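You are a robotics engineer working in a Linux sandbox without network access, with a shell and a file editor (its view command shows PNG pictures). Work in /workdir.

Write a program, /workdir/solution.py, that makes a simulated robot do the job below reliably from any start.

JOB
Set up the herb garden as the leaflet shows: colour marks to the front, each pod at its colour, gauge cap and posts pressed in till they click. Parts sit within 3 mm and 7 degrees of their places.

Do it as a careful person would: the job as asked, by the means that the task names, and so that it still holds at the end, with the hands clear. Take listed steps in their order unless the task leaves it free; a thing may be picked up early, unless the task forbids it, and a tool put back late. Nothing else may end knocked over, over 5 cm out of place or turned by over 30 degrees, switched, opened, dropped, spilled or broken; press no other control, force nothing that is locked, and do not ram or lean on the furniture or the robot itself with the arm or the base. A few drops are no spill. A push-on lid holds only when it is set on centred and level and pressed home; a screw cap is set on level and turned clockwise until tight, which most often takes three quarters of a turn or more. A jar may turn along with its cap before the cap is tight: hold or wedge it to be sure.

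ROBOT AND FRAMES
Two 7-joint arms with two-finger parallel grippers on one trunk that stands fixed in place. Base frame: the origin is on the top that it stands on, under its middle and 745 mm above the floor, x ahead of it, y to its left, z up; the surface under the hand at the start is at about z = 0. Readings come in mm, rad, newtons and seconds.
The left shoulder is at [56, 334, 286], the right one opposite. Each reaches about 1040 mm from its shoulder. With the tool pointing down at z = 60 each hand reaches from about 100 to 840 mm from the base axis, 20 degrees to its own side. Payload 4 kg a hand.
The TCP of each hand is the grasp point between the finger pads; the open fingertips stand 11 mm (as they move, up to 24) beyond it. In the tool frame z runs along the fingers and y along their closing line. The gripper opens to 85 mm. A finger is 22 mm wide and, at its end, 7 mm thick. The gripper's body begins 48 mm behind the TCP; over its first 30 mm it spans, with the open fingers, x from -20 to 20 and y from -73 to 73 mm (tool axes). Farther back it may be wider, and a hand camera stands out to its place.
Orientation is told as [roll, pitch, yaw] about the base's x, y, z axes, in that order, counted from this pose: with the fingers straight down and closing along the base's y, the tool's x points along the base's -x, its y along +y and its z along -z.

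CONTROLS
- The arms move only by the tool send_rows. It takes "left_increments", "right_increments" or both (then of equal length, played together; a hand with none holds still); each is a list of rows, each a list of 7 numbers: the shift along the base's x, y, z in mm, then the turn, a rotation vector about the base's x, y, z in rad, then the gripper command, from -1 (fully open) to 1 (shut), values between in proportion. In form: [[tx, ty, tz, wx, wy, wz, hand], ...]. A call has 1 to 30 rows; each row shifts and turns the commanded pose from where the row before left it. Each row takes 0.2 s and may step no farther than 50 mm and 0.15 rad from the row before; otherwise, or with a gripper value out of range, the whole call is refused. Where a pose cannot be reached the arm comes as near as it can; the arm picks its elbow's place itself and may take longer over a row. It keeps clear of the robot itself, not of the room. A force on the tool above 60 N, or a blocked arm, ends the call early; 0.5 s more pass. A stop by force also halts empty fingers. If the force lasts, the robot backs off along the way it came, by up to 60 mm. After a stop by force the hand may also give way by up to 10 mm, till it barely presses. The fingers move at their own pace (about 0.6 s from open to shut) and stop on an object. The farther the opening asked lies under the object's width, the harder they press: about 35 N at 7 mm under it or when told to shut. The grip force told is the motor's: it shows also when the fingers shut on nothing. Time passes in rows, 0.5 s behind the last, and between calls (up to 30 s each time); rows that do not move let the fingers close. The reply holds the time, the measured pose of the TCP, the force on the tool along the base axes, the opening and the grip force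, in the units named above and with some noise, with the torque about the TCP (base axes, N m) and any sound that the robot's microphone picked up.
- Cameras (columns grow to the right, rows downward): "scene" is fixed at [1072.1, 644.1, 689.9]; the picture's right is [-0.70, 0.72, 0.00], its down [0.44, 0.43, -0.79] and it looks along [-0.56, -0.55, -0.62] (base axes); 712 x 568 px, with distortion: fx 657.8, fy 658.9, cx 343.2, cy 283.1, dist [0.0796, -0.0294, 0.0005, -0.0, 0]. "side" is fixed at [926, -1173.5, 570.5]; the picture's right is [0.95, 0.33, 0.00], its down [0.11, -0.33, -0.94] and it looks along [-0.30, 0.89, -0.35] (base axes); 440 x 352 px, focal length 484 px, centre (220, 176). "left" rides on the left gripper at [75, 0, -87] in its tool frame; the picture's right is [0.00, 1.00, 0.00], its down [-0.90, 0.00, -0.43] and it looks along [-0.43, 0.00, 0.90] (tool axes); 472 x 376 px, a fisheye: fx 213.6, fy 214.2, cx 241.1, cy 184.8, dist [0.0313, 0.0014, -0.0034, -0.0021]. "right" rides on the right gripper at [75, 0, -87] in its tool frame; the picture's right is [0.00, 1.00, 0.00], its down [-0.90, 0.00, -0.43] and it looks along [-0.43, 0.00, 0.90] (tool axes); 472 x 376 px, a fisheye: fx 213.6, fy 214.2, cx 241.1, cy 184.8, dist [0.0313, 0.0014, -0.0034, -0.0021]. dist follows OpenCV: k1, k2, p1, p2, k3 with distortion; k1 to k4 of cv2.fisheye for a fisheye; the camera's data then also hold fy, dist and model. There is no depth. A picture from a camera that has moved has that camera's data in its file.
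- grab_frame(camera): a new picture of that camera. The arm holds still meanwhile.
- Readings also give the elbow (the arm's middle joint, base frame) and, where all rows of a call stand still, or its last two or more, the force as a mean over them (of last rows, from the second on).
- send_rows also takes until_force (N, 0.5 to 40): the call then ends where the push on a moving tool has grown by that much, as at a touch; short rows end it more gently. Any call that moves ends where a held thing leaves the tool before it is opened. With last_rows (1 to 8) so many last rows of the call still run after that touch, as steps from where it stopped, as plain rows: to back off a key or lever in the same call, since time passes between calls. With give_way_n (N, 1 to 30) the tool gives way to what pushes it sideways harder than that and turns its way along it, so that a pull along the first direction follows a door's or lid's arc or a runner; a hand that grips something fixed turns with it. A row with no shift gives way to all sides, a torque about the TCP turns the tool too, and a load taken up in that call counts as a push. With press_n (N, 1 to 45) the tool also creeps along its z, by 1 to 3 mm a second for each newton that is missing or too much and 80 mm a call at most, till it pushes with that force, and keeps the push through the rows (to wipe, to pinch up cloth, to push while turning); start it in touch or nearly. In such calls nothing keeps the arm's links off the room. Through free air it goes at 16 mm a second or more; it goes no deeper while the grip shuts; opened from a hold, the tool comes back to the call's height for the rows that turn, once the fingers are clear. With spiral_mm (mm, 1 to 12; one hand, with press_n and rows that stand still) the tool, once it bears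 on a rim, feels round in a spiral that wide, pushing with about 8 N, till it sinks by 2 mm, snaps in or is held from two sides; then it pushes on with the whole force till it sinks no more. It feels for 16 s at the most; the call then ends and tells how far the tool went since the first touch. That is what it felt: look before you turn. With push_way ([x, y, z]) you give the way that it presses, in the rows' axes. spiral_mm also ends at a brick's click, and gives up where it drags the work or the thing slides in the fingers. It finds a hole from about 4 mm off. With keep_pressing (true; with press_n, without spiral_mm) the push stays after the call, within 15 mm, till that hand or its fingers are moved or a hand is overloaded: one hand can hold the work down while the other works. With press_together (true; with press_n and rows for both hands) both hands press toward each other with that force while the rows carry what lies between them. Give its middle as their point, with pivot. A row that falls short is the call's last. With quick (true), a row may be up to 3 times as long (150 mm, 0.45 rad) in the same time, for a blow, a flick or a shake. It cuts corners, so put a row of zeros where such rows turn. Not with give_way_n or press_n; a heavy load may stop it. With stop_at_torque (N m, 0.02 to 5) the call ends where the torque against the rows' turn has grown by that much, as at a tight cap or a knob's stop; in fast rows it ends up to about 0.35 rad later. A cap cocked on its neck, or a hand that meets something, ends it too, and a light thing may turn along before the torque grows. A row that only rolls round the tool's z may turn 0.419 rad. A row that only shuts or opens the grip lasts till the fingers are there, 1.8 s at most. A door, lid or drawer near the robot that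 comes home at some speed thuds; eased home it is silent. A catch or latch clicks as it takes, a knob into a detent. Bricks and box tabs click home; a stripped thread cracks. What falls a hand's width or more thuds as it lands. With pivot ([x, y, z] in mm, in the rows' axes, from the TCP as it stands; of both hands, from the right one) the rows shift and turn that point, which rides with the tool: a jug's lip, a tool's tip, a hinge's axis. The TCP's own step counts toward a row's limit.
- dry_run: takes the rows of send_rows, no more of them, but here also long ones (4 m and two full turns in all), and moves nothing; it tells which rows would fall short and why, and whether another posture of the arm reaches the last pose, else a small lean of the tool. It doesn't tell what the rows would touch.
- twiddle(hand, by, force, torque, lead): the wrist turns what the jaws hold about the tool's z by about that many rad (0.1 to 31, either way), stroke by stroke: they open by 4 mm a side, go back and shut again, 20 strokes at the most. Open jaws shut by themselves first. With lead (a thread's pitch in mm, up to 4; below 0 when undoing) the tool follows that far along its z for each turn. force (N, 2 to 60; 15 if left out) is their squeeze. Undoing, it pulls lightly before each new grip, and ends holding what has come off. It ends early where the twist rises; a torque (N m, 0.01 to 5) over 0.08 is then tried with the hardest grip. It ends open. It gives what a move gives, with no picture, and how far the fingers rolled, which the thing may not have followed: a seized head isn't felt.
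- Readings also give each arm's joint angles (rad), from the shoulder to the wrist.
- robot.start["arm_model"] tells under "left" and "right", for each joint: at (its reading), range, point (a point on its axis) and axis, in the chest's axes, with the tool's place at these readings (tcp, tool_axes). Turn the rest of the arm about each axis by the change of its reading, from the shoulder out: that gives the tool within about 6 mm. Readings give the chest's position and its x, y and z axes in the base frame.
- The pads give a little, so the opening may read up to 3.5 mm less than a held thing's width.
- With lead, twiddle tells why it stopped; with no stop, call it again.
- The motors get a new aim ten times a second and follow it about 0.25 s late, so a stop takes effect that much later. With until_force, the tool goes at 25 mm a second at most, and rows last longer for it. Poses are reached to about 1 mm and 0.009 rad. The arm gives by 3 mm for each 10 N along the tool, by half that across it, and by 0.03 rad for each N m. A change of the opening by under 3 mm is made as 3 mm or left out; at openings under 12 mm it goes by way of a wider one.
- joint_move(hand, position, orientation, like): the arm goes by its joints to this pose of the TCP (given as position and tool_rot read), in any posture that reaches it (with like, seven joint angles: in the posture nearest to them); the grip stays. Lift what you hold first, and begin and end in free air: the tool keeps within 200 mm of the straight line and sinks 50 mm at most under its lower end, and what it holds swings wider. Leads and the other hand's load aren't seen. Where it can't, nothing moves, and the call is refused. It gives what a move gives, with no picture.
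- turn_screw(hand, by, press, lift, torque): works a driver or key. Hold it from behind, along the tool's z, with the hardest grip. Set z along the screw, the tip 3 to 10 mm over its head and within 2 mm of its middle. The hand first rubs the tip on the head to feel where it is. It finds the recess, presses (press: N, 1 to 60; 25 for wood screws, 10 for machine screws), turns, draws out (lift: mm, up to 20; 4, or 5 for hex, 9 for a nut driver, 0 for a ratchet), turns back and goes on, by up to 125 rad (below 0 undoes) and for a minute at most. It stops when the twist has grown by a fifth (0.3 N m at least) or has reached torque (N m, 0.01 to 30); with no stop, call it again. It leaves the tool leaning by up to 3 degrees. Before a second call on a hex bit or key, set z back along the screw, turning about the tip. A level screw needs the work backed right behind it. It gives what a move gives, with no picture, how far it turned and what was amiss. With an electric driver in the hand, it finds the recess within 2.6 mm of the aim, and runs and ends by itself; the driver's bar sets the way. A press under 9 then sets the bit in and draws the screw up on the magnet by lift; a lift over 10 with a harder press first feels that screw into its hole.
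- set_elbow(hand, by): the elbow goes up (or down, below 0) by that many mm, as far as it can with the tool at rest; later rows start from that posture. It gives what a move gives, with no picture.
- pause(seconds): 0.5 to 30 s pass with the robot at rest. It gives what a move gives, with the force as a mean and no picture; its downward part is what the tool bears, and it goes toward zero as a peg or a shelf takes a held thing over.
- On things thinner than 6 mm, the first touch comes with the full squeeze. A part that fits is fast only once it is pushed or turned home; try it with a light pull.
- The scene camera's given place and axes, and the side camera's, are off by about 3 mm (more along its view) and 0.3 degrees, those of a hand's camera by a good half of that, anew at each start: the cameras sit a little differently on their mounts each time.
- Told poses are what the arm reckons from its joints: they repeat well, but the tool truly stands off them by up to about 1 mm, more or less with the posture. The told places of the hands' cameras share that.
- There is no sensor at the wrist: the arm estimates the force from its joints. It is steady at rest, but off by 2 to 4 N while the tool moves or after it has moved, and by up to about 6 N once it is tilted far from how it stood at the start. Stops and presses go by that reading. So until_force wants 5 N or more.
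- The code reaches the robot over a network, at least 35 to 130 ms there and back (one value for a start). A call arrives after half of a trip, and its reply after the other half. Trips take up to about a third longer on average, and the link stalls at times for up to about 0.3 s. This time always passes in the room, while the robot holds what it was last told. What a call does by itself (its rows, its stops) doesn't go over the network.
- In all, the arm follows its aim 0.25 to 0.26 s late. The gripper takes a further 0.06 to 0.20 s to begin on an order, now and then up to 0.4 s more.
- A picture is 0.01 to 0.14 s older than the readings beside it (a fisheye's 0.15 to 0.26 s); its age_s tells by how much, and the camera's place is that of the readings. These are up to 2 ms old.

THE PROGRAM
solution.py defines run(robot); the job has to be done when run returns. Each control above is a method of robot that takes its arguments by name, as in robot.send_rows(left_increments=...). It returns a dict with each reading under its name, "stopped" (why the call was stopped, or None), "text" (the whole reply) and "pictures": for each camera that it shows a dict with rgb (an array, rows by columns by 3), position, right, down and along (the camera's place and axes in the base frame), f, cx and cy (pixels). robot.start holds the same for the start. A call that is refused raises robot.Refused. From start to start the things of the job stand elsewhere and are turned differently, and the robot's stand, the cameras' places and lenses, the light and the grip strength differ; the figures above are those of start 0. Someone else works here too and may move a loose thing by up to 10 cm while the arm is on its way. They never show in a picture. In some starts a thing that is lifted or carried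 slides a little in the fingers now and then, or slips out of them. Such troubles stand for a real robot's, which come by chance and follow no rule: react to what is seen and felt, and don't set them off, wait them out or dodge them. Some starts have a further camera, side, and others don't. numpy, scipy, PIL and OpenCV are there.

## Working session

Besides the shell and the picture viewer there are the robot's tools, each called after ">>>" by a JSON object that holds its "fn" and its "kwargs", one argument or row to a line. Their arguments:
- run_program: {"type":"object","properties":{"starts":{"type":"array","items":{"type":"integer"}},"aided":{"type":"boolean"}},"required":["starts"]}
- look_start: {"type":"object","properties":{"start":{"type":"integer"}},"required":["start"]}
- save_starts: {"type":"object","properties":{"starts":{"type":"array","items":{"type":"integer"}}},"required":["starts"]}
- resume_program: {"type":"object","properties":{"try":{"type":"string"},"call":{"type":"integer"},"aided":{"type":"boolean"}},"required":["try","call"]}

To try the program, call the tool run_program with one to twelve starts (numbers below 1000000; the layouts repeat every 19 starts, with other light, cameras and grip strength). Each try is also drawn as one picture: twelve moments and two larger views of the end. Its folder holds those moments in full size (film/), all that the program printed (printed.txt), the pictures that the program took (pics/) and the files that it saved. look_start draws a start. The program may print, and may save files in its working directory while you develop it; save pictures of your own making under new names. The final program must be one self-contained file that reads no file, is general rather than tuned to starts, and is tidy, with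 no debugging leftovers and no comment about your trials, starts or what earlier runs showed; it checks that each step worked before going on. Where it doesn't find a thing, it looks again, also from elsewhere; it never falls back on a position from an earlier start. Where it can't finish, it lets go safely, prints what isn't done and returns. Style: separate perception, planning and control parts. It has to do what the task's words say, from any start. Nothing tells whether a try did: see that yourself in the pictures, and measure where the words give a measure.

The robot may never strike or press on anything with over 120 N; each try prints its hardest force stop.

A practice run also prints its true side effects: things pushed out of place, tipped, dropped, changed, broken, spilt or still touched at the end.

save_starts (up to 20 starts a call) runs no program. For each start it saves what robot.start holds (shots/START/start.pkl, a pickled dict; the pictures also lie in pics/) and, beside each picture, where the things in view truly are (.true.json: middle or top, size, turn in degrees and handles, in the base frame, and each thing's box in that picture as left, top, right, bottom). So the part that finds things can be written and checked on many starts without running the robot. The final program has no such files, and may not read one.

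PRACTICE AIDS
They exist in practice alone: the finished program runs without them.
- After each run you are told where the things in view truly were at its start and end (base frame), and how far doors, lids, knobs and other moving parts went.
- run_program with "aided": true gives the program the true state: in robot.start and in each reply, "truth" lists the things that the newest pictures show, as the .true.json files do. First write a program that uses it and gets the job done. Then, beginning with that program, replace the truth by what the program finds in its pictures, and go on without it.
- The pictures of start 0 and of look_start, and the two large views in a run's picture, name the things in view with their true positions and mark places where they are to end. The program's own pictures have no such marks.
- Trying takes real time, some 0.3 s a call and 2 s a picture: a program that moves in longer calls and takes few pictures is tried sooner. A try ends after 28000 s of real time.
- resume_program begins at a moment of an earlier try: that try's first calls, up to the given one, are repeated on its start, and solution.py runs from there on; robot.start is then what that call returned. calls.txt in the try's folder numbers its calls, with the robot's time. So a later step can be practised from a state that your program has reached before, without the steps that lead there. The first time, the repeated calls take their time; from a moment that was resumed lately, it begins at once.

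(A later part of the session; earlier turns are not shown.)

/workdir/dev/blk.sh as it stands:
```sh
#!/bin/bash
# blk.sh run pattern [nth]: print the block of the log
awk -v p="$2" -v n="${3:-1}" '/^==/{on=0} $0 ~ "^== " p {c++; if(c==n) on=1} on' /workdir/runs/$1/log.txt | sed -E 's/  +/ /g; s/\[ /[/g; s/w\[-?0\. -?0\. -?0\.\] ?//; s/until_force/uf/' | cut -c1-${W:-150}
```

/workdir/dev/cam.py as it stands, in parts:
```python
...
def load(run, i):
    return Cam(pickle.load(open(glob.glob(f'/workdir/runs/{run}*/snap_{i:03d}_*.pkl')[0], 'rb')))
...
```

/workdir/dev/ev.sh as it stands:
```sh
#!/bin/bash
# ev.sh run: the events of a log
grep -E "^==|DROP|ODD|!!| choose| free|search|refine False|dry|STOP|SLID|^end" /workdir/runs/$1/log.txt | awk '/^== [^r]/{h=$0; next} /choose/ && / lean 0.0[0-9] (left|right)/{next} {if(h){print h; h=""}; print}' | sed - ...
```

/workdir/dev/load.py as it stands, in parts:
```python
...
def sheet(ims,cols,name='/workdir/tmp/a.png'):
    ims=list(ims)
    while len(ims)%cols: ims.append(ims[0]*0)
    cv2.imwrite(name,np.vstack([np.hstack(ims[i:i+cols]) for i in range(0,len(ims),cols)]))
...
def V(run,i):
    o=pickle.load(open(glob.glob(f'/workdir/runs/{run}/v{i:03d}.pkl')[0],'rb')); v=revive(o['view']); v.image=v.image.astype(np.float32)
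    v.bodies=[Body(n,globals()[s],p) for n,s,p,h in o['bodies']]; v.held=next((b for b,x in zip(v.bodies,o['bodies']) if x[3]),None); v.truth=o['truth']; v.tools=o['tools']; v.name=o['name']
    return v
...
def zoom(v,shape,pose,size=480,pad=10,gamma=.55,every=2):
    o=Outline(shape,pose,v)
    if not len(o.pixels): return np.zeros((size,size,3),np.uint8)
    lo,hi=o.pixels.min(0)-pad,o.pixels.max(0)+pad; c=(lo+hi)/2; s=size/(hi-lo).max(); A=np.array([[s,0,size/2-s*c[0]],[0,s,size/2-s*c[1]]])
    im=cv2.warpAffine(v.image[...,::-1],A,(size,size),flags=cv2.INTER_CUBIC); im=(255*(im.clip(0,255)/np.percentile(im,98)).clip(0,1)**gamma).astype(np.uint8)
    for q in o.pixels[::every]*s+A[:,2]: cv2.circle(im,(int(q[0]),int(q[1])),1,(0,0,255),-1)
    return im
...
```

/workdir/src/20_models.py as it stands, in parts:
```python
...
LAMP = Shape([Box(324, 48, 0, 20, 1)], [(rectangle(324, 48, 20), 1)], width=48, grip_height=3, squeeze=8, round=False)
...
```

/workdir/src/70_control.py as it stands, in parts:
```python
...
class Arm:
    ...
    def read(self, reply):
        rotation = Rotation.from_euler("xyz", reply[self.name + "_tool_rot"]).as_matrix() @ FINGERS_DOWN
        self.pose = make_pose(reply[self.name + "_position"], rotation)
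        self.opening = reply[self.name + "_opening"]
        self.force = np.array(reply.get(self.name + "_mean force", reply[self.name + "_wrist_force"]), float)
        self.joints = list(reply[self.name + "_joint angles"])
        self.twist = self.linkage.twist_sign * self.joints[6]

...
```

>>> {"fn": "run_program", "kwargs": {
  "starts": [59,61,47,60,65,66,67,69,71,74,76,77],
  "aided": true
}}

```text
start 59: the program ran to its end; ended at 668 s after 496 calls; force stops 0; side effects: none; picture: runs/022_start59/film.png
truly, at the start (base frame, mm): herb garden tank middle [525.0, -80.0, 35.0], turned -89.0 degrees; planting deck middle [494.0, -478.0, 24.0], turned 177.0 degrees; level float middle [394.0, 253.0, 51.0], turned 89.0 degrees; pod basket middle [650.0, 175.0, 27.0], turned 89.0 degrees; basil pod middle [523.0, 251.0, 31.0], turned 89.0 degrees; pod dome middle [652.0, 325.0, 26.0], turned 89.0 degrees; pod basket middle [586.0, 176.0, 27.0], turned 89.0 degrees; chive pod middle [651.0, 250.0, 31.0], turned 89.0 degrees; pod dome middle [588.0, 326.0, 26.0], turned 89.0 degrees; pod basket middle [522.0, 177.0, 27.0], turned 89.0 degrees; dill pod middle [459.0, 252.0, 31.0], turned 89.0 degrees; pod dome middle [524.0, 326.0, 26.0], turned 89.0 degrees; pod basket middle [458.0, 177.0, 27.0], turned 89.0 degrees; chilli pod middle [587.0, 251.0, 31.0], turned 89.0 degrees; pod dome middle [460.0, 327.0, 26.0], turned 89.0 degrees; grow lamp middle [528.0, -365.0, 28.0], turned 177.0 degrees
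truly, at the end (base frame, mm): herb garden tank middle [518.0, -80.0, 35.0], turned -91.0 degrees; planting deck middle [519.0, -80.0, 74.0], turned -91.0 degrees; level float middle [518.0, -80.0, 53.0], turned 58.0 degrees; pod basket middle [520.0, -33.0, 61.0], turned 30.0 degrees; basil pod middle [520.0, 23.0, 68.0], turned 43.0 degrees; pod dome middle [520.0, 24.0, 92.0], turned 28.0 degrees; pod basket middle [518.0, -127.0, 61.0], turned 83.0 degrees; chive pod middle [520.0, -33.0, 68.0], turned 30.0 degrees; pod dome middle [520.0, -33.0, 92.0], turned 12.0 degrees; pod basket middle [520.0, 24.0, 61.0], turned 73.0 degrees; dill pod middle [518.0, -127.0, 68.0], turned 57.0 degrees; pod dome middle [519.0, -127.0, 92.0], turned 14.0 degrees; pod basket middle [517.0, -184.0, 61.0], turned 44.0 degrees; chilli pod middle [517.0, -185.0, 68.0], turned 46.0 degrees; pod dome middle [517.0, -184.0, 92.0], turned 43.0 degrees; grow lamp middle [519.0, -80.0, 225.0], turned -91.0 degrees
t294.0 Setback: the basket cannot be set down as it is held.
t668.4 The herb garden is set up.

start 61: the program ran to its end; ended at 595 s after 447 calls; force stops 0; side effects: none; picture: runs/022_start61/film.png
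truly, at the start (base frame, mm): herb garden tank middle [517.0, 72.0, 35.0], turned 23.0 degrees; planting deck middle [495.0, -329.0, 24.0], turned 174.0 degrees; level float middle [392.0, 349.0, 51.0], turned 94.0 degrees; pod basket middle [654.0, 293.0, 27.0], turned 94.0 degrees; basil pod middle [521.0, 358.0, 31.0], turned 94.0 degrees; pod dome middle [643.0, 442.0, 26.0], turned 94.0 degrees; pod basket middle [590.0, 288.0, 27.0], turned 94.0 degrees; chive pod middle [648.0, 367.0, 31.0], turned 94.0 degrees; pod dome middle [579.0, 438.0, 26.0], turned 94.0 degrees; pod basket middle [526.0, 283.0, 27.0], turned 94.0 degrees; dill pod middle [457.0, 353.0, 31.0], turned 94.0 degrees; pod dome middle [515.0, 433.0, 26.0], turned 94.0 degrees; pod basket middle [462.0, 279.0, 27.0], turned 94.0 degrees; chilli pod middle [585.0, 363.0, 31.0], turned 94.0 degrees; pod dome middle [451.0, 428.0, 26.0], turned 94.0 degrees; grow lamp middle [535.0, -217.0, 28.0], turned 174.0 degrees
truly, at the end (base frame, mm): herb garden tank middle [514.0, 72.0, 35.0], turned 22.0 degrees; planting deck middle [514.0, 72.0, 74.0], turned 23.0 degrees; level float middle [513.0, 73.0, 53.0], turned 57.0 degrees; pod basket middle [418.0, 32.0, 61.0], turned 56.0 degrees; basil pod middle [417.0, 32.0, 68.0], turned 71.0 degrees; pod dome middle [418.0, 32.0, 92.0], turned 71.0 degrees; pod basket middle [470.0, 54.0, 61.0], turned 86.0 degrees; chive pod middle [470.0, 53.0, 68.0], turned 74.0 degrees; pod dome middle [470.0, 54.0, 92.0], turned 86.0 degrees; pod basket middle [558.0, 90.0, 61.0], turned 86.0 degrees; dill pod middle [557.0, 89.0, 68.0], turned 41.0 degrees; pod dome middle [558.0, 90.0, 92.0], turned 86.0 degrees; pod basket middle [610.0, 112.0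, 61.0], turned 73.0 degrees; chilli pod middle [609.0, 111.0, 68.0], turned 73.0 degrees; pod dome middle [609.0, 112.0, 92.0], turned 55.0 degrees; grow lamp middle [514.0, 72.0, 225.0], turned -158.0 degrees
t595.1 The herb garden is set up.

start 47: the program ran to its end; ended at 587 s after 458 calls; force stops 0; side effects: none; picture: runs/022_start47/film.png
truly, at the start (base frame, mm): herb garden tank middle [553.0, 65.0, 35.0], turned 23.0 degrees; planting deck middle [510.0, -264.0, 24.0], turned -179.0 degrees; level float middle [393.0, 441.0, 51.0], turned 87.0 degrees; pod basket middle [646.0, 353.0, 27.0], turned 87.0 degrees; basil pod middle [522.0, 434.0, 31.0], turned 87.0 degrees; pod dome middle [654.0, 503.0, 26.0], turned 87.0 degrees; pod basket middle [582.0, 356.0, 27.0], turned 87.0 degrees; chive pod middle [650.0, 428.0, 31.0], turned 87.0 degrees; pod dome middle [590.0, 506.0, 26.0], turned 87.0 degrees; pod basket middle [518.0, 359.0, 27.0], turned 87.0 degrees; dill pod middle [458.0, 438.0, 31.0], turned 87.0 degrees; pod dome middle [526.0, 509.0, 26.0], turned 87.0 degrees; pod basket middle [454.0, 363.0, 27.0], turned 87.0 degrees; chilli pod middle [586.0, 431.0, 31.0], turned 87.0 degrees; pod dome middle [448.0, 509.0, 26.0], turned 1.0 degrees; grow lamp middle [537.0, -148.0, 28.0], turned -179.0 degrees
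truly, at the end (base frame, mm): herb garden tank middle [553.0, 66.0, 35.0], turned 23.0 degrees; planting deck middle [552.0, 66.0, 74.0], turned 23.0 degrees; level float middle [552.0, 65.0, 53.0], turned 35.0 degrees; pod basket middle [510.0, 47.0, 61.0], turned 79.0 degrees; basil pod middle [455.0, 25.0, 68.0], turned 65.0 degrees; pod dome middle [456.0, 26.0, 92.0], turned 73.0 degrees; pod basket middle [595.0, 83.0, 61.0], turned 57.0 degrees; chive pod middle [509.0, 48.0, 68.0], turned 79.0 degrees; pod dome middle [510.0, 47.0, 92.0], turned 97.0 degrees; pod basket middle [456.0, 26.0, 61.0], turned 50.0 degrees; dill pod middle [594.0, 82.0, 68.0], turned 34.0 degrees; pod dome middle [595.0, 83.0, 92.0], turned 80.0 degrees; pod basket middle [648.0, 105.0, 61.0], turned 62.0 degrees; chilli pod middle [649.0, 104.0, 68.0], turned 48.0 degrees; pod dome middle [648.0, 105.0, 92.0], turned -95.0 degrees; grow lamp middle [552.0, 65.0, 225.0], turned -157.0 degrees
t586.7 The herb garden is set up.

start 60: the program ran to its end; ended at 620 s after 480 calls; force stops 0; side effects: none; picture: runs/022_start60/film.png
truly, at the start (base frame, mm): herb garden tank middle [483.0, 21.0, 35.0], turned -78.0 degrees; planting deck middle [505.0, -376.0, 24.0], turned -179.0 degrees; level float middle [402.0, 349.0, 51.0], turned 88.0 degrees; pod basket middle [657.0, 267.0, 27.0], turned 88.0 degrees; basil pod middle [531.0, 346.0, 31.0], turned 88.0 degrees; pod dome middle [661.0, 417.0, 26.0], turned 88.0 degrees; pod basket middle [598.0, 259.0, 27.0], turned 89.0 degrees; chive pod middle [659.0, 342.0, 31.0], turned 88.0 degrees; pod dome middle [598.0, 419.0, 26.0], turned 88.0 degrees; pod basket middle [529.0, 271.0,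 27.0], turned 88.0 degrees; dill pod middle [467.0, 347.0, 31.0], turned 88.0 degrees; pod dome middle [534.0, 421.0, 26.0], turned 88.0 degrees; pod basket middle [465.0, 272.0, 27.0], turned 88.0 degrees; chilli pod middle [595.0, 344.0, 31.0], turned 88.0 degrees; pod dome middle [470.0, 422.0, 26.0], turned 88.0 degrees; grow lamp middle [530.0, -261.0, 28.0], turned -179.0 degrees
truly, at the end (base frame, mm): herb garden tank middle [483.0, 21.0, 35.0], turned -78.0 degrees; planting deck middle [483.0, 20.0, 74.0], turned -78.0 degrees; level float middle [483.0, 22.0, 53.0], turned 56.0 degrees; pod basket middle [474.0, 67.0, 61.0], turned 71.0 degrees; basil pod middle [461.0, 123.0, 68.0], turned 54.0 degrees; pod dome middle [493.0, -25.0, 92.0], turned 30.0 degrees; pod basket middle [461.0, 123.0, 61.0], turned 69.0 degrees; chive pod middle [474.0, 67.0, 68.0], turned 41.0 degrees; pod dome middle [474.0, 67.0, 92.0], turned 25.0 degrees; pod basket middle [493.0, -25.0, 61.0], turned 96.0 degrees; dill pod middle [493.0, -26.0, 68.0], turned 14.0 degrees; pod dome middle [462.0, 123.0, 92.0], turned 42.0 degrees; pod basket middle [505.0, -82.0, 61.0], turned 55.0 degrees; chilli pod middle [505.0, -82.0, 68.0], turned 43.0 degrees; pod dome middle [505.0, -82.0, 92.0], turned -35.0 degrees; grow lamp middle [483.0, 20.0, 225.0], turned -78.0 degrees
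t234.6 Setback: the basket is not where it was.
t620.0 The herb garden is set up.

start 65: the program ran to its end; ended at 628 s after 471 calls; force stops 0; side effects: none; picture: runs/022_start65/film.png
truly, at the start (base frame, mm): herb garden tank middle [560.0, 64.0, 35.0], turned -83.0 degrees; planting deck middle [502.0, -315.0, 24.0], turned 178.0 degrees; level float middle [388.0, 389.0, 51.0], turned 89.0 degrees; pod basket middle [644.0, 311.0, 27.0], turned 89.0 degrees; basil pod middle [517.0, 388.0, 31.0], turned 89.0 degrees; pod dome middle [646.0, 461.0, 26.0], turned 89.0 degrees; pod basket middle [580.0, 312.0, 27.0], turned 89.0 degrees; chive pod middle [645.0, 386.0, 31.0], turned 89.0 degrees; pod dome middle [582.0, 462.0, 26.0], turned 89.0 degrees; pod basket middle [516.0, 313.0, 27.0], turned 89.0 degrees; dill pod middle [453.0, 389.0, 31.0], turned 89.0 degrees; pod dome middle [518.0, 463.0, 26.0], turned 89.0 degrees; pod basket middle [439.0, 312.0, 27.0], turned -109.0 degrees; chilli pod middle [581.0, 387.0, 31.0], turned 89.0 degrees; pod dome middle [454.0, 464.0, 26.0], turned 89.0 degrees; grow lamp middle [535.0, -202.0, 28.0], turned 178.0 degrees
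truly, at the end (base frame, mm): herb garden tank middle [560.0, 67.0, 35.0], turned -83.0 degrees; planting deck middle [560.0, 66.0, 74.0], turned -83.0 degrees; level float middle [559.0, 66.0, 53.0], turned 52.0 degrees; pod basket middle [548.0, 169.0, 61.0], turned 63.0 degrees; basil pod middle [548.0, 169.0, 68.0], turned 49.0 degrees; pod dome middle [567.0, 20.0, 92.0], turned 50.0 degrees; pod basket middle [567.0, 20.0, 61.0], turned 67.0 degrees; chive pod middle [555.0, 112.0, 68.0], turned 38.0 degrees; pod dome middle [555.0, 112.0, 92.0], turned 20.0 degrees; pod basket middle [555.0, 112.0, 61.0], turned 38.0 degrees; dill pod middle [566.0, 19.0, 68.0], turned 38.0 degrees; pod dome middle [548.0, 169.0, 92.0], turned 37.0 degrees; pod basket middle [573.0, -38.0, 61.0], turned -159.0 degrees; chilli pod middle [574.0, -37.0, 68.0], turned 54.0 degrees; pod dome middle [573.0, -38.0, 93.0], turned 53.0 degrees; grow lamp middle [560.0, 67.0, 225.0], turned -83.0 degrees
t627.9 The herb garden is set up.

start 66: the program ran to its end; ended at 640 s after 457 calls; force stops 0; side effects: none; picture: runs/022_start66/film.png
truly, at the start (base frame, mm): herb garden tank middle [553.0, 65.0, 35.0], turned 23.0 degrees; planting deck middle [510.0, -264.0, 24.0], turned -179.0 degrees; level float middle [393.0, 441.0, 51.0], turned 87.0 degrees; pod basket middle [646.0, 353.0, 27.0], turned 87.0 degrees; basil pod middle [522.0, 434.0, 31.0], turned 87.0 degrees; pod dome middle [654.0, 503.0, 26.0], turned 87.0 degrees; pod basket middle [582.0, 356.0, 27.0], turned 87.0 degrees; chive pod middle [650.0, 428.0, 31.0], turned 87.0 degrees; pod dome middle [590.0, 506.0, 26.0], turned 87.0 degrees; pod basket middle [518.0,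 359.0, 27.0], turned 87.0 degrees; dill pod middle [458.0, 438.0, 31.0], turned 87.0 degrees; pod dome middle [526.0, 509.0, 26.0], turned 87.0 degrees; pod basket middle [454.0, 363.0, 27.0], turned 87.0 degrees; chilli pod middle [586.0, 431.0, 31.0], turned 87.0 degrees; pod dome middle [448.0, 509.0, 26.0], turned 1.0 degrees; grow lamp middle [537.0, -148.0, 28.0], turned -179.0 degrees
truly, at the end (base frame, mm): herb garden tank middle [552.0, 63.0, 35.0], turned 24.0 degrees; planting deck middle [552.0, 63.0, 74.0], turned 24.0 degrees; level float middle [551.0, 64.0, 53.0], turned 36.0 degrees; pod basket middle [457.0, 21.0, 61.0], turned 52.0 degrees; basil pod middle [458.0, 21.0, 68.0], turned 67.0 degrees; pod dome middle [457.0, 21.0, 92.0], turned 82.0 degrees; pod basket middle [510.0, 44.0, 61.0], turned 80.0 degrees; chive pod middle [509.0, 43.0, 68.0], turned 80.0 degrees; pod dome middle [510.0, 44.0, 92.0], turned 97.0 degrees; pod basket middle [595.0, 81.0, 61.0], turned 84.0 degrees; dill pod middle [594.0, 81.0, 68.0], turned 40.0 degrees; pod dome middle [595.0, 81.0, 92.0], turned 60.0 degrees; pod basket middle [648.0, 106.0, 61.0], turned 68.0 degrees; chilli pod middle [648.0, 104.0, 68.0], turned 53.0 degrees; pod dome middle [648.0, 106.0, 92.0], turned -66.0 degrees; grow lamp middle [552.0, 63.0, 225.0], turned -156.0 degrees
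t639.9 The herb garden is set up.

start 67: the program ran to its end; ended at 612 s after 472 calls; force stops 0; side effects: none; picture: runs/022_start67/film.png
truly, at the start (base frame, mm): herb garden tank middle [529.0, 28.0, 35.0], turned -7.0 degrees; planting deck middle [504.0, -347.0, 24.0], turned -174.0 degrees; level float middle [402.0, 353.0, 51.0], turned 93.0 degrees; pod basket middle [663.0, 293.0, 27.0], turned 93.0 degrees; basil pod middle [531.0, 361.0, 31.0], turned 93.0 degrees; pod dome middle [654.0, 443.0, 26.0], turned 93.0 degrees; pod basket middle [599.0, 289.0, 27.0], turned 93.0 degrees; chive pod middle [659.0, 368.0, 31.0], turned 93.0 degrees; pod dome middle [590.0, 439.0, 26.0], turned 93.0 degrees; pod basket middle [535.0, 286.0, 27.0], turned 93.0 degrees; dill pod middle [467.0, 357.0, 31.0], turned 93.0 degrees; pod dome middle [527.0, 435.0, 26.0], turned 93.0 degrees; pod basket middle [471.0, 282.0, 27.0], turned 93.0 degrees; chilli pod middle [595.0, 364.0, 31.0], turned 93.0 degrees; pod dome middle [463.0, 432.0, 26.0], turned 93.0 degrees; grow lamp middle [520.0, -229.0, 28.0], turned -174.0 degrees
truly, at the end (base frame, mm): herb garden tank middle [523.0, 29.0, 35.0], turned -7.0 degrees; planting deck middle [523.0, 30.0, 74.0], turned -7.0 degrees; level float middle [524.0, 30.0, 53.0], turned 56.0 degrees; pod basket middle [420.0, 43.0, 61.0], turned 56.0 degrees; basil pod middle [419.0, 43.0, 68.0], turned 55.0 degrees; pod dome middle [420.0, 43.0, 92.0], turned 56.0 degrees; pod basket middle [570.0, 23.0, 61.0], turned -6.0 degrees; chive pod middle [477.0, 34.0, 68.0], turned 55.0 degrees; pod dome middle [477.0, 35.0, 92.0], turned 56.0 degrees; pod basket middle [477.0, 35.0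, 61.0], turned 55.0 degrees; dill pod middle [570.0, 23.0, 68.0], turned 70.0 degrees; pod dome middle [570.0, 23.0, 92.0], turned 60.0 degrees; pod basket middle [627.0, 16.0, 61.0], turned 116.0 degrees; chilli pod middle [627.0, 16.0, 68.0], turned 56.0 degrees; pod dome middle [627.0, 16.0, 92.0], turned 26.0 degrees; grow lamp middle [523.0, 29.0, 225.0], turned 172.0 degrees
t198.7 Setback: the basket is not where it was.
t611.6 The herb garden is set up.

start 69: the program ran to its end; ended at 589 s after 467 calls; force stops 0; side effects: none; picture: runs/022_start69/film.png
truly, at the start (base frame, mm): herb garden tank middle [527.0, -27.0, 35.0], turned 144.0 degrees; planting deck middle [467.0, -398.0, 24.0], turned 178.0 degrees; level float middle [389.0, 323.0, 51.0], turned 94.0 degrees; pod basket middle [650.0, 265.0, 27.0], turned 94.0 degrees; basil pod middle [518.0, 331.0, 31.0], turned 94.0 degrees; pod dome middle [640.0, 414.0, 26.0], turned 94.0 degrees; pod basket middle [587.0, 261.0, 27.0], turned 94.0 degrees; chive pod middle [645.0, 340.0, 31.0], turned 94.0 degrees; pod dome middle [577.0, 410.0, 26.0], turned 94.0 degrees; pod basket middle [523.0, 256.0, 27.0], turned 94.0 degrees; dill pod middle [454.0, 327.0, 31.0], turned 94.0 degrees; pod dome middle [513.0, 406.0, 26.0], turned 94.0 degrees; pod basket middle [459.0, 252.0, 27.0], turned 94.0 degrees; chilli pod middle [582.0, 335.0, 31.0], turned 94.0 degrees; pod dome middle [449.0, 402.0, 26.0], turned 94.0 degrees; grow lamp middle [500.0, -284.0, 28.0], turned 178.0 degrees
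truly, at the end (base frame, mm): herb garden tank middle [523.0, -29.0, 35.0], turned 145.0 degrees; planting deck middle [522.0, -29.0, 74.0], turned 145.0 degrees; level float middle [523.0, -28.0, 53.0], turned 59.0 degrees; pod basket middle [607.0, -89.0, 61.0], turned 65.0 degrees; basil pod middle [606.0, -88.0, 68.0], turned 65.0 degrees; pod dome middle [607.0, -88.0, 92.0], turned 43.0 degrees; pod basket middle [560.0, -57.0, 61.0], turned 61.0 degrees; chive pod middle [560.0, -56.0, 68.0], turned 60.0 degrees; pod dome middle [560.0, -56.0, 92.0], turned 42.0 degrees; pod basket middle [483.0, -2.0, 61.0], turned 58.0 degrees; dill pod middle [483.0, -1.0, 68.0], turned 59.0 degrees; pod dome middle [483.0, -2.0, 92.0], turned 43.0 degrees; pod basket middle [437.0, 31.0, 61.0], turned 88.0 degrees; chilli pod middle [437.0, 32.0, 68.0], turned 57.0 degrees; pod dome middle [437.0, 31.0, 92.0], turned 109.0 degrees; grow lamp middle [523.0, -29.0, 225.0], turned 145.0 degrees
t589.1 The herb garden is set up.

start 71: the program ran to its end; ended at 597 s after 458 calls; force stops 0; side effects: none; picture: runs/022_start71/film.png
truly, at the start (base frame, mm): herb garden tank middle [526.0, -20.0, 35.0], turned 12.0 degrees; planting deck middle [482.0, -393.0, 24.0], turned 179.0 degrees; level float middle [400.0, 342.0, 51.0], turned 86.0 degrees; pod basket middle [651.0, 250.0, 27.0], turned 86.0 degrees; basil pod middle [528.0, 333.0, 31.0], turned 86.0 degrees; pod dome middle [661.0, 400.0, 26.0], turned 86.0 degrees; pod basket middle [587.0, 254.0, 27.0], turned 86.0 degrees; chive pod middle [656.0, 325.0, 31.0], turned 86.0 degrees; pod dome middle [597.0, 404.0, 26.0], turned 86.0 degrees; pod basket middle [523.0,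 259.0, 27.0], turned 86.0 degrees; dill pod middle [464.0, 338.0, 31.0], turned 86.0 degrees; pod dome middle [533.0, 408.0, 26.0], turned 86.0 degrees; pod basket middle [452.0, 272.0, 27.0], turned -179.0 degrees; chilli pod middle [592.0, 329.0, 31.0], turned 86.0 degrees; pod dome middle [466.0, 433.0, 26.0], turned -171.0 degrees; grow lamp middle [512.0, -278.0, 28.0], turned 179.0 degrees
truly, at the end (base frame, mm): herb garden tank middle [526.0, -21.0, 35.0], turned 11.0 degrees; planting deck middle [527.0, -21.0, 74.0], turned 11.0 degrees; level float middle [526.0, -20.0, 53.0], turned 52.0 degrees; pod basket middle [573.0, -11.0, 61.0], turned 53.0 degrees; basil pod middle [424.0, -41.0, 68.0], turned 50.0 degrees; pod dome middle [425.0, -41.0, 92.0], turned 71.0 degrees; pod basket middle [481.0, -30.0, 61.0], turned 66.0 degrees; chive pod middle [481.0, -29.0, 68.0], turned 66.0 degrees; pod dome middle [481.0, -29.0, 92.0], turned 83.0 degrees; pod basket middle [425.0, -41.0, 61.0], turned 49.0 degrees; dill pod middle [573.0, -11.0, 68.0], turned 38.0 degrees; pod dome middle [573.0, -11.0, 92.0], turned 80.0 degrees; pod basket middle [629.0, 0.0, 61.0], turned 143.0 degrees; chilli pod middle [629.0, 1.0, 68.0], turned 46.0 degrees; pod dome middle [629.0, 0.0, 92.0], turned 137.0 degrees; grow lamp middle [526.0, -21.0, 225.0], turned -169.0 degrees
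t597.2 The herb garden is set up.

start 74: the program ran to its end; ended at 598 s after 463 calls; force stops 0; side effects: none; picture: runs/022_start74/film.png
truly, at the start (base frame, mm): herb garden tank middle [493.0, -17.0, 35.0], turned 49.0 degrees; planting deck middle [481.0, -386.0, 24.0], turned 178.0 degrees; level float middle [393.0, 329.0, 51.0], turned 96.0 degrees; pod basket middle [656.0, 279.0, 27.0], turned 96.0 degrees; basil pod middle [522.0, 341.0, 31.0], turned 96.0 degrees; pod dome middle [642.0, 428.0, 26.0], turned 96.0 degrees; pod basket middle [592.0, 273.0, 27.0], turned 96.0 degrees; chive pod middle [649.0, 354.0, 31.0], turned 96.0 degrees; pod dome middle [578.0, 422.0, 26.0], turned 96.0 degrees; pod basket middle [529.0, 267.0, 27.0], turned 96.0 degrees; dill pod middle [458.0, 335.0, 31.0], turned 96.0 degrees; pod dome middle [514.0, 416.0, 26.0], turned 96.0 degrees; pod basket middle [465.0, 260.0, 27.0], turned 96.0 degrees; chilli pod middle [585.0, 347.0, 31.0], turned 96.0 degrees; pod dome middle [451.0, 410.0, 26.0], turned 96.0 degrees; grow lamp middle [536.0, -247.0, 28.0], turned 5.0 degrees
truly, at the end (base frame, mm): herb garden tank middle [494.0, -18.0, 35.0], turned 49.0 degrees; planting deck middle [495.0, -18.0, 74.0], turned 49.0 degrees; level float middle [494.0, -18.0, 53.0], turned 55.0 degrees; pod basket middle [464.0, -53.0, 61.0], turned -3.0 degrees; basil pod middle [426.0, -97.0, 68.0], turned 10.0 degrees; pod dome middle [426.0, -96.0, 92.0], turned -9.0 degrees; pod basket middle [526.0, 17.0, 61.0], turned 71.0 degrees; chive pod middle [464.0, -53.0, 68.0], turned -4.0 degrees; pod dome middle [464.0, -52.0, 92.0], turned -25.0 degrees; pod basket middle [426.0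, -96.0, 61.0], turned 56.0 degrees; dill pod middle [527.0, 18.0, 68.0], turned 54.0 degrees; pod dome middle [526.0, 17.0, 92.0], turned 114.0 degrees; pod basket middle [563.0, 59.0, 61.0], turned 82.0 degrees; chilli pod middle [563.0, 59.0, 68.0], turned 68.0 degrees; pod dome middle [563.0, 59.0, 92.0], turned 82.0 degrees; grow lamp middle [494.0, -17.0, 225.0], turned 49.0 degrees
t597.5 The herb garden is set up.

start 76: the program ran to its end; ended at 544 s after 449 calls; force stops 0; side effects: none; picture: runs/022_start76/film.png
truly, at the start (base frame, mm): herb garden tank middle [532.0, -9.0, 35.0], turned -165.0 degrees; planting deck middle [510.0, -363.0, 24.0], turned -176.0 degrees; level float middle [391.0, 339.0, 51.0], turned 93.0 degrees; pod basket middle [651.0, 279.0, 27.0], turned 93.0 degrees; basil pod middle [519.0, 346.0, 31.0], turned 93.0 degrees; pod dome middle [643.0, 428.0, 26.0], turned 93.0 degrees; pod basket middle [588.0, 275.0, 27.0], turned 93.0 degrees; chive pod middle [647.0, 353.0, 31.0], turned 93.0 degrees; pod dome middle [579.0, 425.0, 26.0], turned 93.0 degrees; pod basket middle [524.0, 271.0, 27.0], turned 93.0 degrees; dill pod middle [455.0, 342.0, 31.0], turned 93.0 degrees; pod dome middle [515.0, 421.0, 26.0], turned 93.0 degrees; pod basket middle [460.0, 267.0, 27.0], turned 93.0 degrees; chilli pod middle [583.0, 350.0, 31.0], turned 93.0 degrees; pod dome middle [451.0, 417.0, 26.0], turned 93.0 degrees; grow lamp middle [529.0, -246.0, 28.0], turned -176.0 degrees
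truly, at the end (base frame, mm): herb garden tank middle [532.0, -9.0, 35.0], turned -165.0 degrees; planting deck middle [533.0, -10.0, 74.0], turned -165.0 degrees; level float middle [533.0, -9.0, 53.0], turned 63.0 degrees; pod basket middle [634.0, 17.0, 61.0], turned 63.0 degrees; basil pod middle [634.0, 18.0, 68.0], turned 64.0 degrees; pod dome middle [633.0, 18.0, 92.0], turned 63.0 degrees; pod basket middle [577.0, 3.0, 61.0], turned 75.0 degrees; chive pod middle [576.0, 3.0, 68.0], turned 64.0 degrees; pod dome middle [577.0, 3.0, 92.0], turned 77.0 degrees; pod basket middle [489.0, -21.0, 61.0], turned 75.0 degrees; dill pod middle [488.0, -22.0, 68.0], turned 46.0 degrees; pod dome middle [489.0, -21.0, 92.0], turned 71.0 degrees; pod basket middle [432.0, -37.0, 61.0], turned 49.0 degrees; chilli pod middle [431.0, -37.0, 68.0], turned 47.0 degrees; pod dome middle [432.0, -36.0, 92.0], turned 48.0 degrees; grow lamp middle [533.0, -10.0, 225.0], turned -165.0 degrees
t544.3 The herb garden is set up.

start 77: the program ran to its end; ended at 624 s after 485 calls; force stops 0; side effects: none; picture: runs/022_start77/film.png
truly, at the start (base frame, mm): herb garden tank middle [461.0, -50.0, 35.0], turned 66.0 degrees; planting deck middle [419.0, -448.0, 24.0], turned -176.0 degrees; level float middle [334.0, 298.0, 51.0], turned 91.0 degrees; pod basket middle [592.0, 228.0, 27.0], turned 91.0 degrees; basil pod middle [463.0, 301.0, 31.0], turned 91.0 degrees; pod dome middle [589.0, 378.0, 26.0], turned 91.0 degrees; pod basket middle [528.0, 227.0, 27.0], turned 91.0 degrees; chive pod middle [591.0, 303.0, 31.0], turned 91.0 degrees; pod dome middle [525.0, 377.0, 26.0], turned 91.0 degrees; pod basket middle [464.0, 226.0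, 27.0], turned 91.0 degrees; dill pod middle [399.0, 300.0, 31.0], turned 91.0 degrees; pod dome middle [461.0, 376.0, 26.0], turned 91.0 degrees; pod basket middle [400.0, 225.0, 27.0], turned 91.0 degrees; chilli pod middle [527.0, 302.0, 31.0], turned 91.0 degrees; pod dome middle [397.0, 375.0, 26.0], turned 91.0 degrees; grow lamp middle [440.0, -331.0, 28.0], turned -176.0 degrees
truly, at the end (base frame, mm): herb garden tank middle [461.0, -49.0, 35.0], turned 66.0 degrees; planting deck middle [461.0, -49.0, 74.0], turned 66.0 degrees; level float middle [461.0, -49.0, 53.0], turned 52.0 degrees; pod basket middle [442.0, -92.0, 61.0], turned 55.0 degrees; basil pod middle [418.0, -144.0, 68.0], turned 23.0 degrees; pod dome middle [420.0, -144.0, 92.0], turned 7.0 degrees; pod basket middle [420.0, -144.0, 61.0], turned 52.0 degrees; chive pod middle [443.0, -91.0, 68.0], turned 9.0 degrees; pod dome middle [442.0, -92.0, 92.0], turned -9.0 degrees; pod basket middle [480.0, -6.0, 61.0], turned 8.0 degrees; dill pod middle [481.0, -5.0, 68.0], turned 53.0 degrees; pod dome middle [480.0, -6.0, 92.0], turned -12.0 degrees; pod basket middle [503.0, 47.0, 61.0], turned 88.0 degrees; chilli pod middle [504.0, 47.0, 68.0], turned 71.0 degrees; pod dome middle [503.0, 47.0, 92.0], turned 22.0 degrees; grow lamp middle [460.0, -49.0, 225.0], turned -114.0 degrees
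t254.8 Setback: the basket is not where it was.
t624.0 The herb garden is set up.
```

```bash
cd /workdir && for s in 59 60 67 77 61 47 66; do echo "--- $s"; W=135 dev/ev.sh 022_start$s | grep -vE "^ search, missing then \['green|^== (yellow|red) pod" | head -14; done; grep -c "snap" runs/022_*/log.txt | tr '\n' ' '
```

```text
--- 59
 search, missing then []
== deck 0 t80.2
      2  true held - belief, tool axes [-1.7 -1. 0.2] tilt 5 vs 0.1 SLID
== basket 47.0 t241.0
      2  true held - belief, tool axes [-0.9 0.3 -6.1] tilt 0 vs 0.4 SLID
!! Setback: the basket cannot be set down as it is held.
== recover t294.0
== post 148.5 t584.3
== review t625.2
== lamp 0 t638.0
      2  true held - belief, tool axes [-0.5 -0.4 5.1] tilt 1 vs 0.6 SLID
!! The herb garden is set up.
end t668.4 joints [0.84 1.14 0.49 2.13 0.4 1.54 2.48] [0.81 1.07 1.07 1.95 0.48 1.55 2.48]
--- 60
 search, missing then []
== basket -104.0 t180.6
 ODD basket [544, 297, 27] yaw 89.0 tilt 0 true - belief [15. 26. 0.]
== basket 47.0 t231.4
 refine False basket edge 0.10 [529.3 271.4 4. ] yaw 0.00 tilt [-0. 0.]
!! Setback: the basket is not where it was.
== recover t234.6
 search, missing then []
== post 148.5 t534.9
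== review t576.2
== lamp 0 t584.6
!! The herb garden is set up.
end t620.0 joints [0.97 0.98 1.16 2.2 0.41 1.72 2.58] [0.91 0.96 0.53 1.93 0.43 1.49 2.39]
--- 67
 search, missing then []
== deck 0 t70.4
 ODD tank [523, 29, 35] yaw -7.0 tilt 0 true - belief [-6. 1. -0.]
 ODD deck [523, 30, 74] yaw -7.0 tilt 0 true - belief [-6. 2. -0.]
== basket -104.0 t194.1
 ODD basket [616, 314, 27] yaw 93.0 tilt 0 true - belief [17. 25. 1.]
 refine False basket edge 0.14 [598.8 289.5 4. ] yaw 0.00 tilt [0. -0.]
!! Setback: the basket is not where it was.
== recover t198.7
 search, missing then []
== post 148.5 t534.6
== review t572.1
== lamp 0 t576.8
!! The herb garden is set up.
--- 77
 search, missing then []
== deck 0 t58.5
 #60 t98.7 r n3 d[0. 0. 0.] w[0. 0. 0.] {'press_n': 10, 'spiral_mm': 4} -> [462.8, -49.6, 94.5] F[-2.2 -0.9 5.8] o25.3/21.3 STOP stoppe
== basket 104.0 t242.8
 ODD basket [355, 256, 27] yaw 91.0 tilt 0 true - belief [-46. 31. 0.]
 refine False basket edge 0.25 [400.6 224.9 4.1] yaw 0.00 tilt [-0. 0.]
!! Setback: the basket is not where it was.
== recover t254.8
 search, missing then []
== post 148.5 t544.3
== review t579.8
== lamp 0 t589.9
!! The herb garden is set up.
end t624.0 joints [0.83 0.97 0.85 2.32 0.67 1.5 2.83] [1.18 1.01 1.07 2.24 0.73 1.52 2.41]
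--- 61
 search, missing then []
== deck 0 t70.5
 true held - belief, tool axes [1. -0.7 4.8] tilt 0 vs 0.0 SLID
 true held - belief, tool axes [0.3 0.1 4.8] tilt 0 vs 0.0 SLID
      2  true held - belief, tool axes [-0.1 -1. 0.5] tilt 5 vs 0.3 SLID
== post 148.5 t522.6
== review t559.2
== lamp 0 t564.5
!! The herb garden is set up.
end t595.1 joints [0.8 0.94 0.75 2.15 0.38 1.64 2.72] [0.98 0.94 0.67 1.9 0.59 1.59 2.36]
--- 47
 search, missing then []
== post 148.5 t506.3
== review t545.4
== lamp 0 t550.4
!! The herb garden is set up.
end t586.7 joints [0.66 1.01 0.74 2.16 0.92 1.49 2.86] [0.92 0.97 0.68 1.95 0.59 1.53 2.36]
--- 66
 search, missing then []
== post 148.5 t558.6
== review t600.1
== lamp 0 t605.2
!! The herb garden is set up.
end t639.9 joints [0.92 1.15 1.17 2.13 0.56 1.53 2.58] [0.95 0.97 0.79 1.83 0.69 1.56 2.34]
runs/022_start47/log.txt:3 runs/022_start59/log.txt:3 runs/022_start60/log.txt:3 runs/022_start61/log.txt:3 runs/022_start65/log.txt:3 runs/022_start66/log.txt:3 runs/022_start67/log.txt:3 runs/022_start69/log.txt:3 runs/022_start71/log.txt:3 runs/022_start74/log.txt:3 runs/022_start76/log.txt:3 runs/022_start77/log.txt:3 
```

View /workdir/runs/022_start61/film.png

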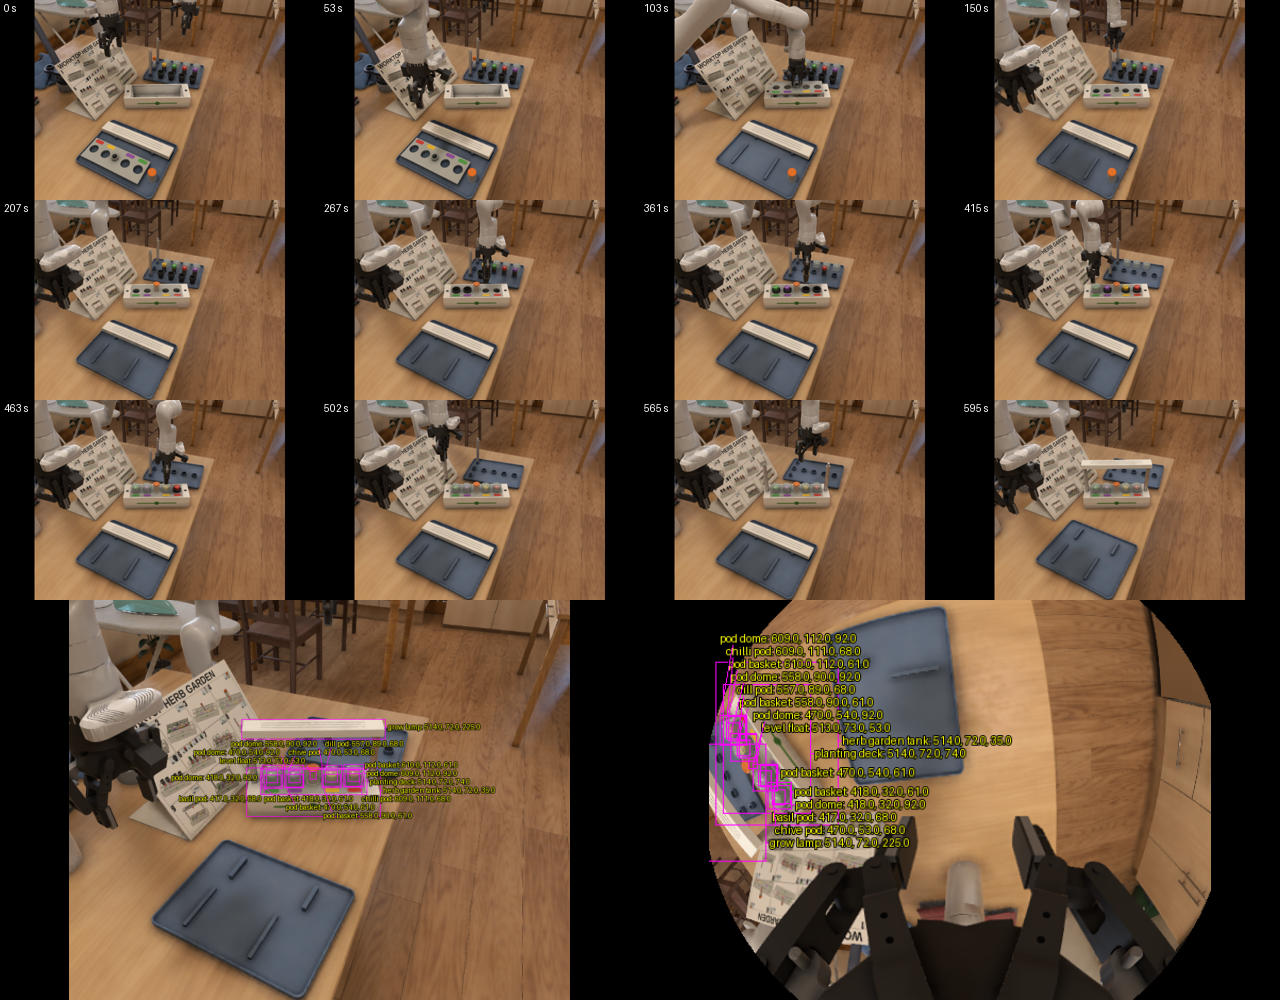

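```bash
cd /workdir && W=175 dev/blk.sh 022_start59 "basket 47" 1 | grep -v "pic " | head -42; ls tmp/*.png | head -40
```

```text
== basket 47.0 t241.0 cpu 40
 choose 271 basket [588. 176. 27.] lean 0.00 left pitch 0.0 cost 4.5 to [525. -127. 39.] lean 0.00
 #170 t244.1 l n8 d[30.8 267.1 5.7] w[0. -0. 500.] -> [552.5, 234.8, 130.4] F[-0.8 -0.2 0. ] o84.8/0.0 
 refine True basket edge 0.66 [586.7 175.8 4.1] yaw 0.00 tilt [1. -0.]
 #173 t245.7 l n4 d[33. -58.8 -40.9] -> [585.4, 176.0, 89.9] F[-1.8 1.2 -1.8] o57.0/0.1 
 refine True basket edge 0.60 [586.5 175.8 4.1] yaw 0.00 tilt [0. -1.]
 #175 t247.7 l n6 d[0. 0. -29.5] {'uf': 8.0} -> [585.8, 176.6, 60.5] F[0.6 1.3 0. ] o57.0/0.0 
 #176 t248.8 l n1 d[0. 0. 0.] -> [585.8, 176.6, 60.7] F[0.4 1.5 -0.1] o42.2/18.3 
 #177 t250.8 l n7 d[0. 0. 55.] -> [585.3, 176.0, 116.4] F[0.6 1.5 -0.5] o42.2/17.9 
 #179 t254.4 l n14 d[-62.2 -301.3 71.4] w[-4. -3. -504.] -> [522.9, -125.4, 187.1] F[1.4 1.9 -0.3] o41.9/18.4 
 true held - belief, tool axes [-0.9 0.3 -6.1] tilt 0 vs 0.4 SLID
 true held - belief, tool axes [-0.9 0.3 -6.1] tilt 0 vs 0.4 SLID
 held 0.64 moved [-0.1 0. -6.7] [0. 1. 0.]
 garden True 0.83/0.77/592 [523. -79.3 -0. ] yaw -88.95 tilt [0. -0.]
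 part in tank frame [47.5 -0.5 137.1] yaw 60.27 tilt [-2. -7.] 0.69
 #182 t258.5 l n13 d[0. 0. -62.1] {'uf': 8.0} -> [523.4, -125.1, 124.8] F[1. 0.9 -0.1] o41.9/18.6 
 part in tank frame [46.8 -0.3 75. ] yaw 60.30 tilt [-1. -4.] 0.0
 part in tank frame [46.8 -0.3 75. ] yaw 60.30 tilt [-1. -4.] 0.37
 #183 t261.0 l n8 d[0. 0. -39.] {'uf': 8.0} -> [523.4, -125.3, 92.1] F[1.6 1. -0.2] o41.9/18.1 TOUCH 
 part in tank frame [46.9 -0.3 42.3] yaw 60.30 tilt [1. -4.] 1.0
 true held - belief, tool axes [-0.7 0.5 0.7] tilt 0 vs 0.3
 true held - belief, tool axes [-0.7 0.5 0.7] tilt 0 vs 0.3
 held 0.55 moved [-0.1 0. 0.1] [0. 0. 0.]
 #186 t278.9 l n3 d[0. 0. 0.] {'press_n': 10, 'spiral_mm': 4} -> [518.9, -126.7, 92.7] F[1.4 1.8 7.6] o41.9/18.2 {'the left tool went since the first touch': [-4.3, -1.2, 0.6]
 part in tank frame [48.7 -4.3 42.8] yaw 62.66 tilt [-11. -15.] 
 true held - belief, tool axes [-0.6 0.6 1.1] tilt 1 vs 1.2
 true held - belief, tool axes [-0.6 0.6 1.1] tilt 1 vs 1.2
 held 0.61 moved [-0.1 -0.1 0. ] [-0. -0. -0.]
 #189 t281.5 l n6 d[0. 0. 84.] -> [512.4, -125.3, 169.3] F[-0.3 1.6 -1.4] o41.9/18.3 
 #191 t285.1 l n14 d[73.6 301.7 -60.2] w[3. 1. 460.] -> [586.1, 177.3, 109.2] F[-0.1 1.5 1.3] o41.9/18.4 
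 #192 t287.8 l n7 d[0. 0. -30.1] {'uf': 8.0} -> [587.4, 176.3, 79.5] F[1. -0.6 -0.3] o41.9/18.4 
 #193 t289.5 l n2 d[-1.1 0. -0.3] -> [585.6, 177.0, 78.8] F[1.4 -1.3 0.4] o41.9/18.6 
 #194 t291.8 l n7 d[0. 0. -31.] {'uf': 8.0} -> [586.0, 176.4, 54.8] F[1.3 -0.1 0.4] o41.9/18.1 TOUCH 
 #195 t292.8 l n1 d[0. 0. 0.] -> [586.0, 176.4, 54.6] F[1.6 -0.2 -0.3] o52.5/0.1 
 #196 t294.0 l n3 d[0. 0. 39.2] -> [585.0, 176.7, 94.1] F[1.2 1.2 0.2] o52.5/0.2 
!! Setback: the basket cannot be set down as it is held.
tmp/a.png
tmp/b.png
tmp/c.png
tmp/d.png
tmp/leaf.png
tmp/m0.png
tmp/m1.png
tmp/m2.png
tmp/m3.png
tmp/m4.png
```

View /workdir/tmp/leaf.png

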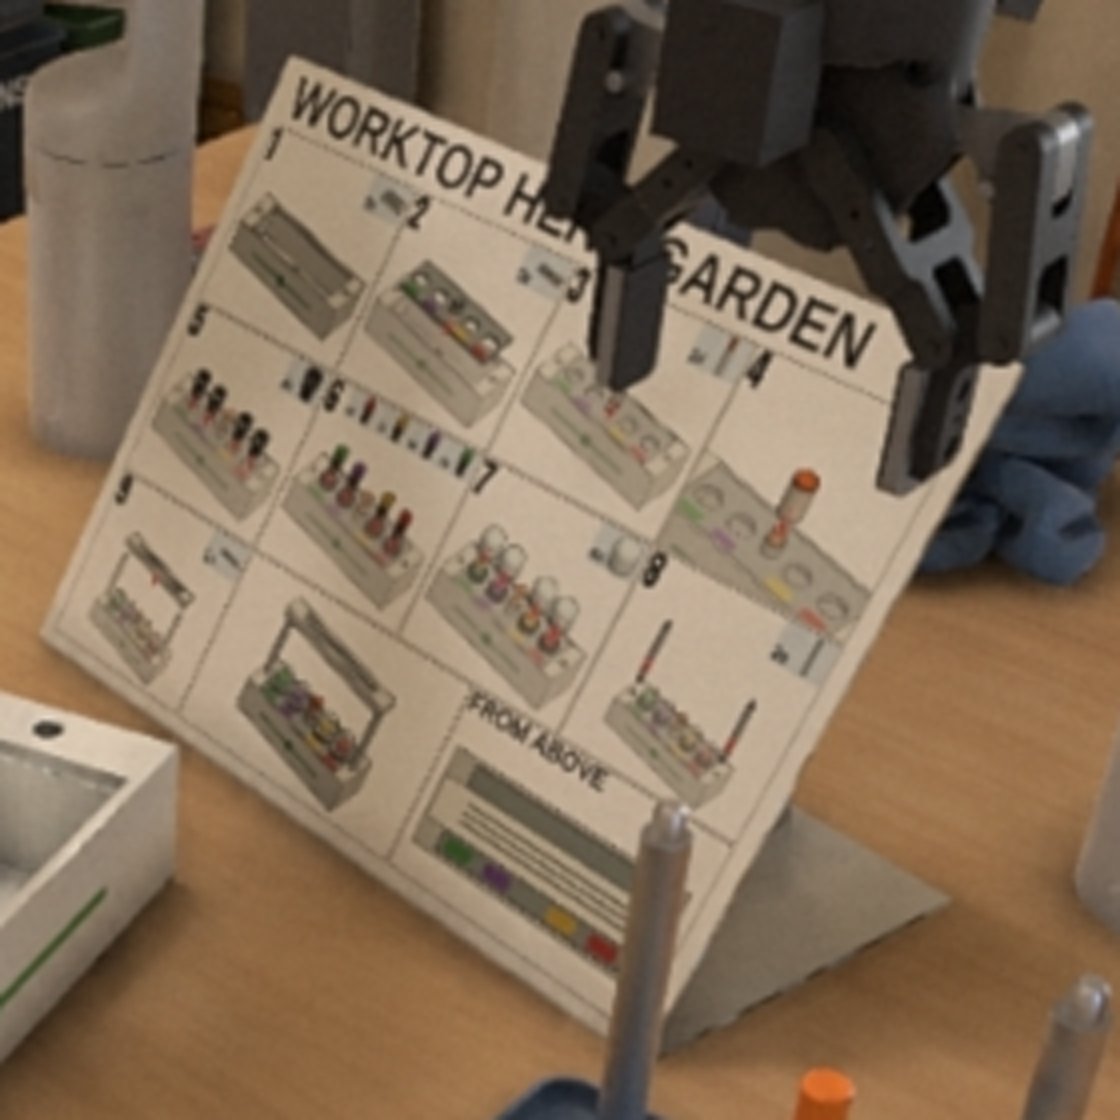

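```bash
cd /workdir && cat > tmp/t39.py <<'E'
exec(open('dev/load.py').read())
ims=[]
for r in ('022_start61','022_start74'):
    s=open(f'runs/{r}/log.txt').read(); blk=s.split('== lamp')[1]
    ns=[int(x) for x in re.findall(r'pic (\d+)',blk)]
    for n in (ns[0],ns[3],ns[-1]):
        v=V(r,n); p=[b for b in v.bodies if b.name=='lamp'][0]
        ims.append(zoom(v,LAMP,p.pose,size=400,pad=8,every=10000,gamma=1.3))
sheet(ims,3)
E
python3 tmp/t39.py
```

```text
(no output)
```

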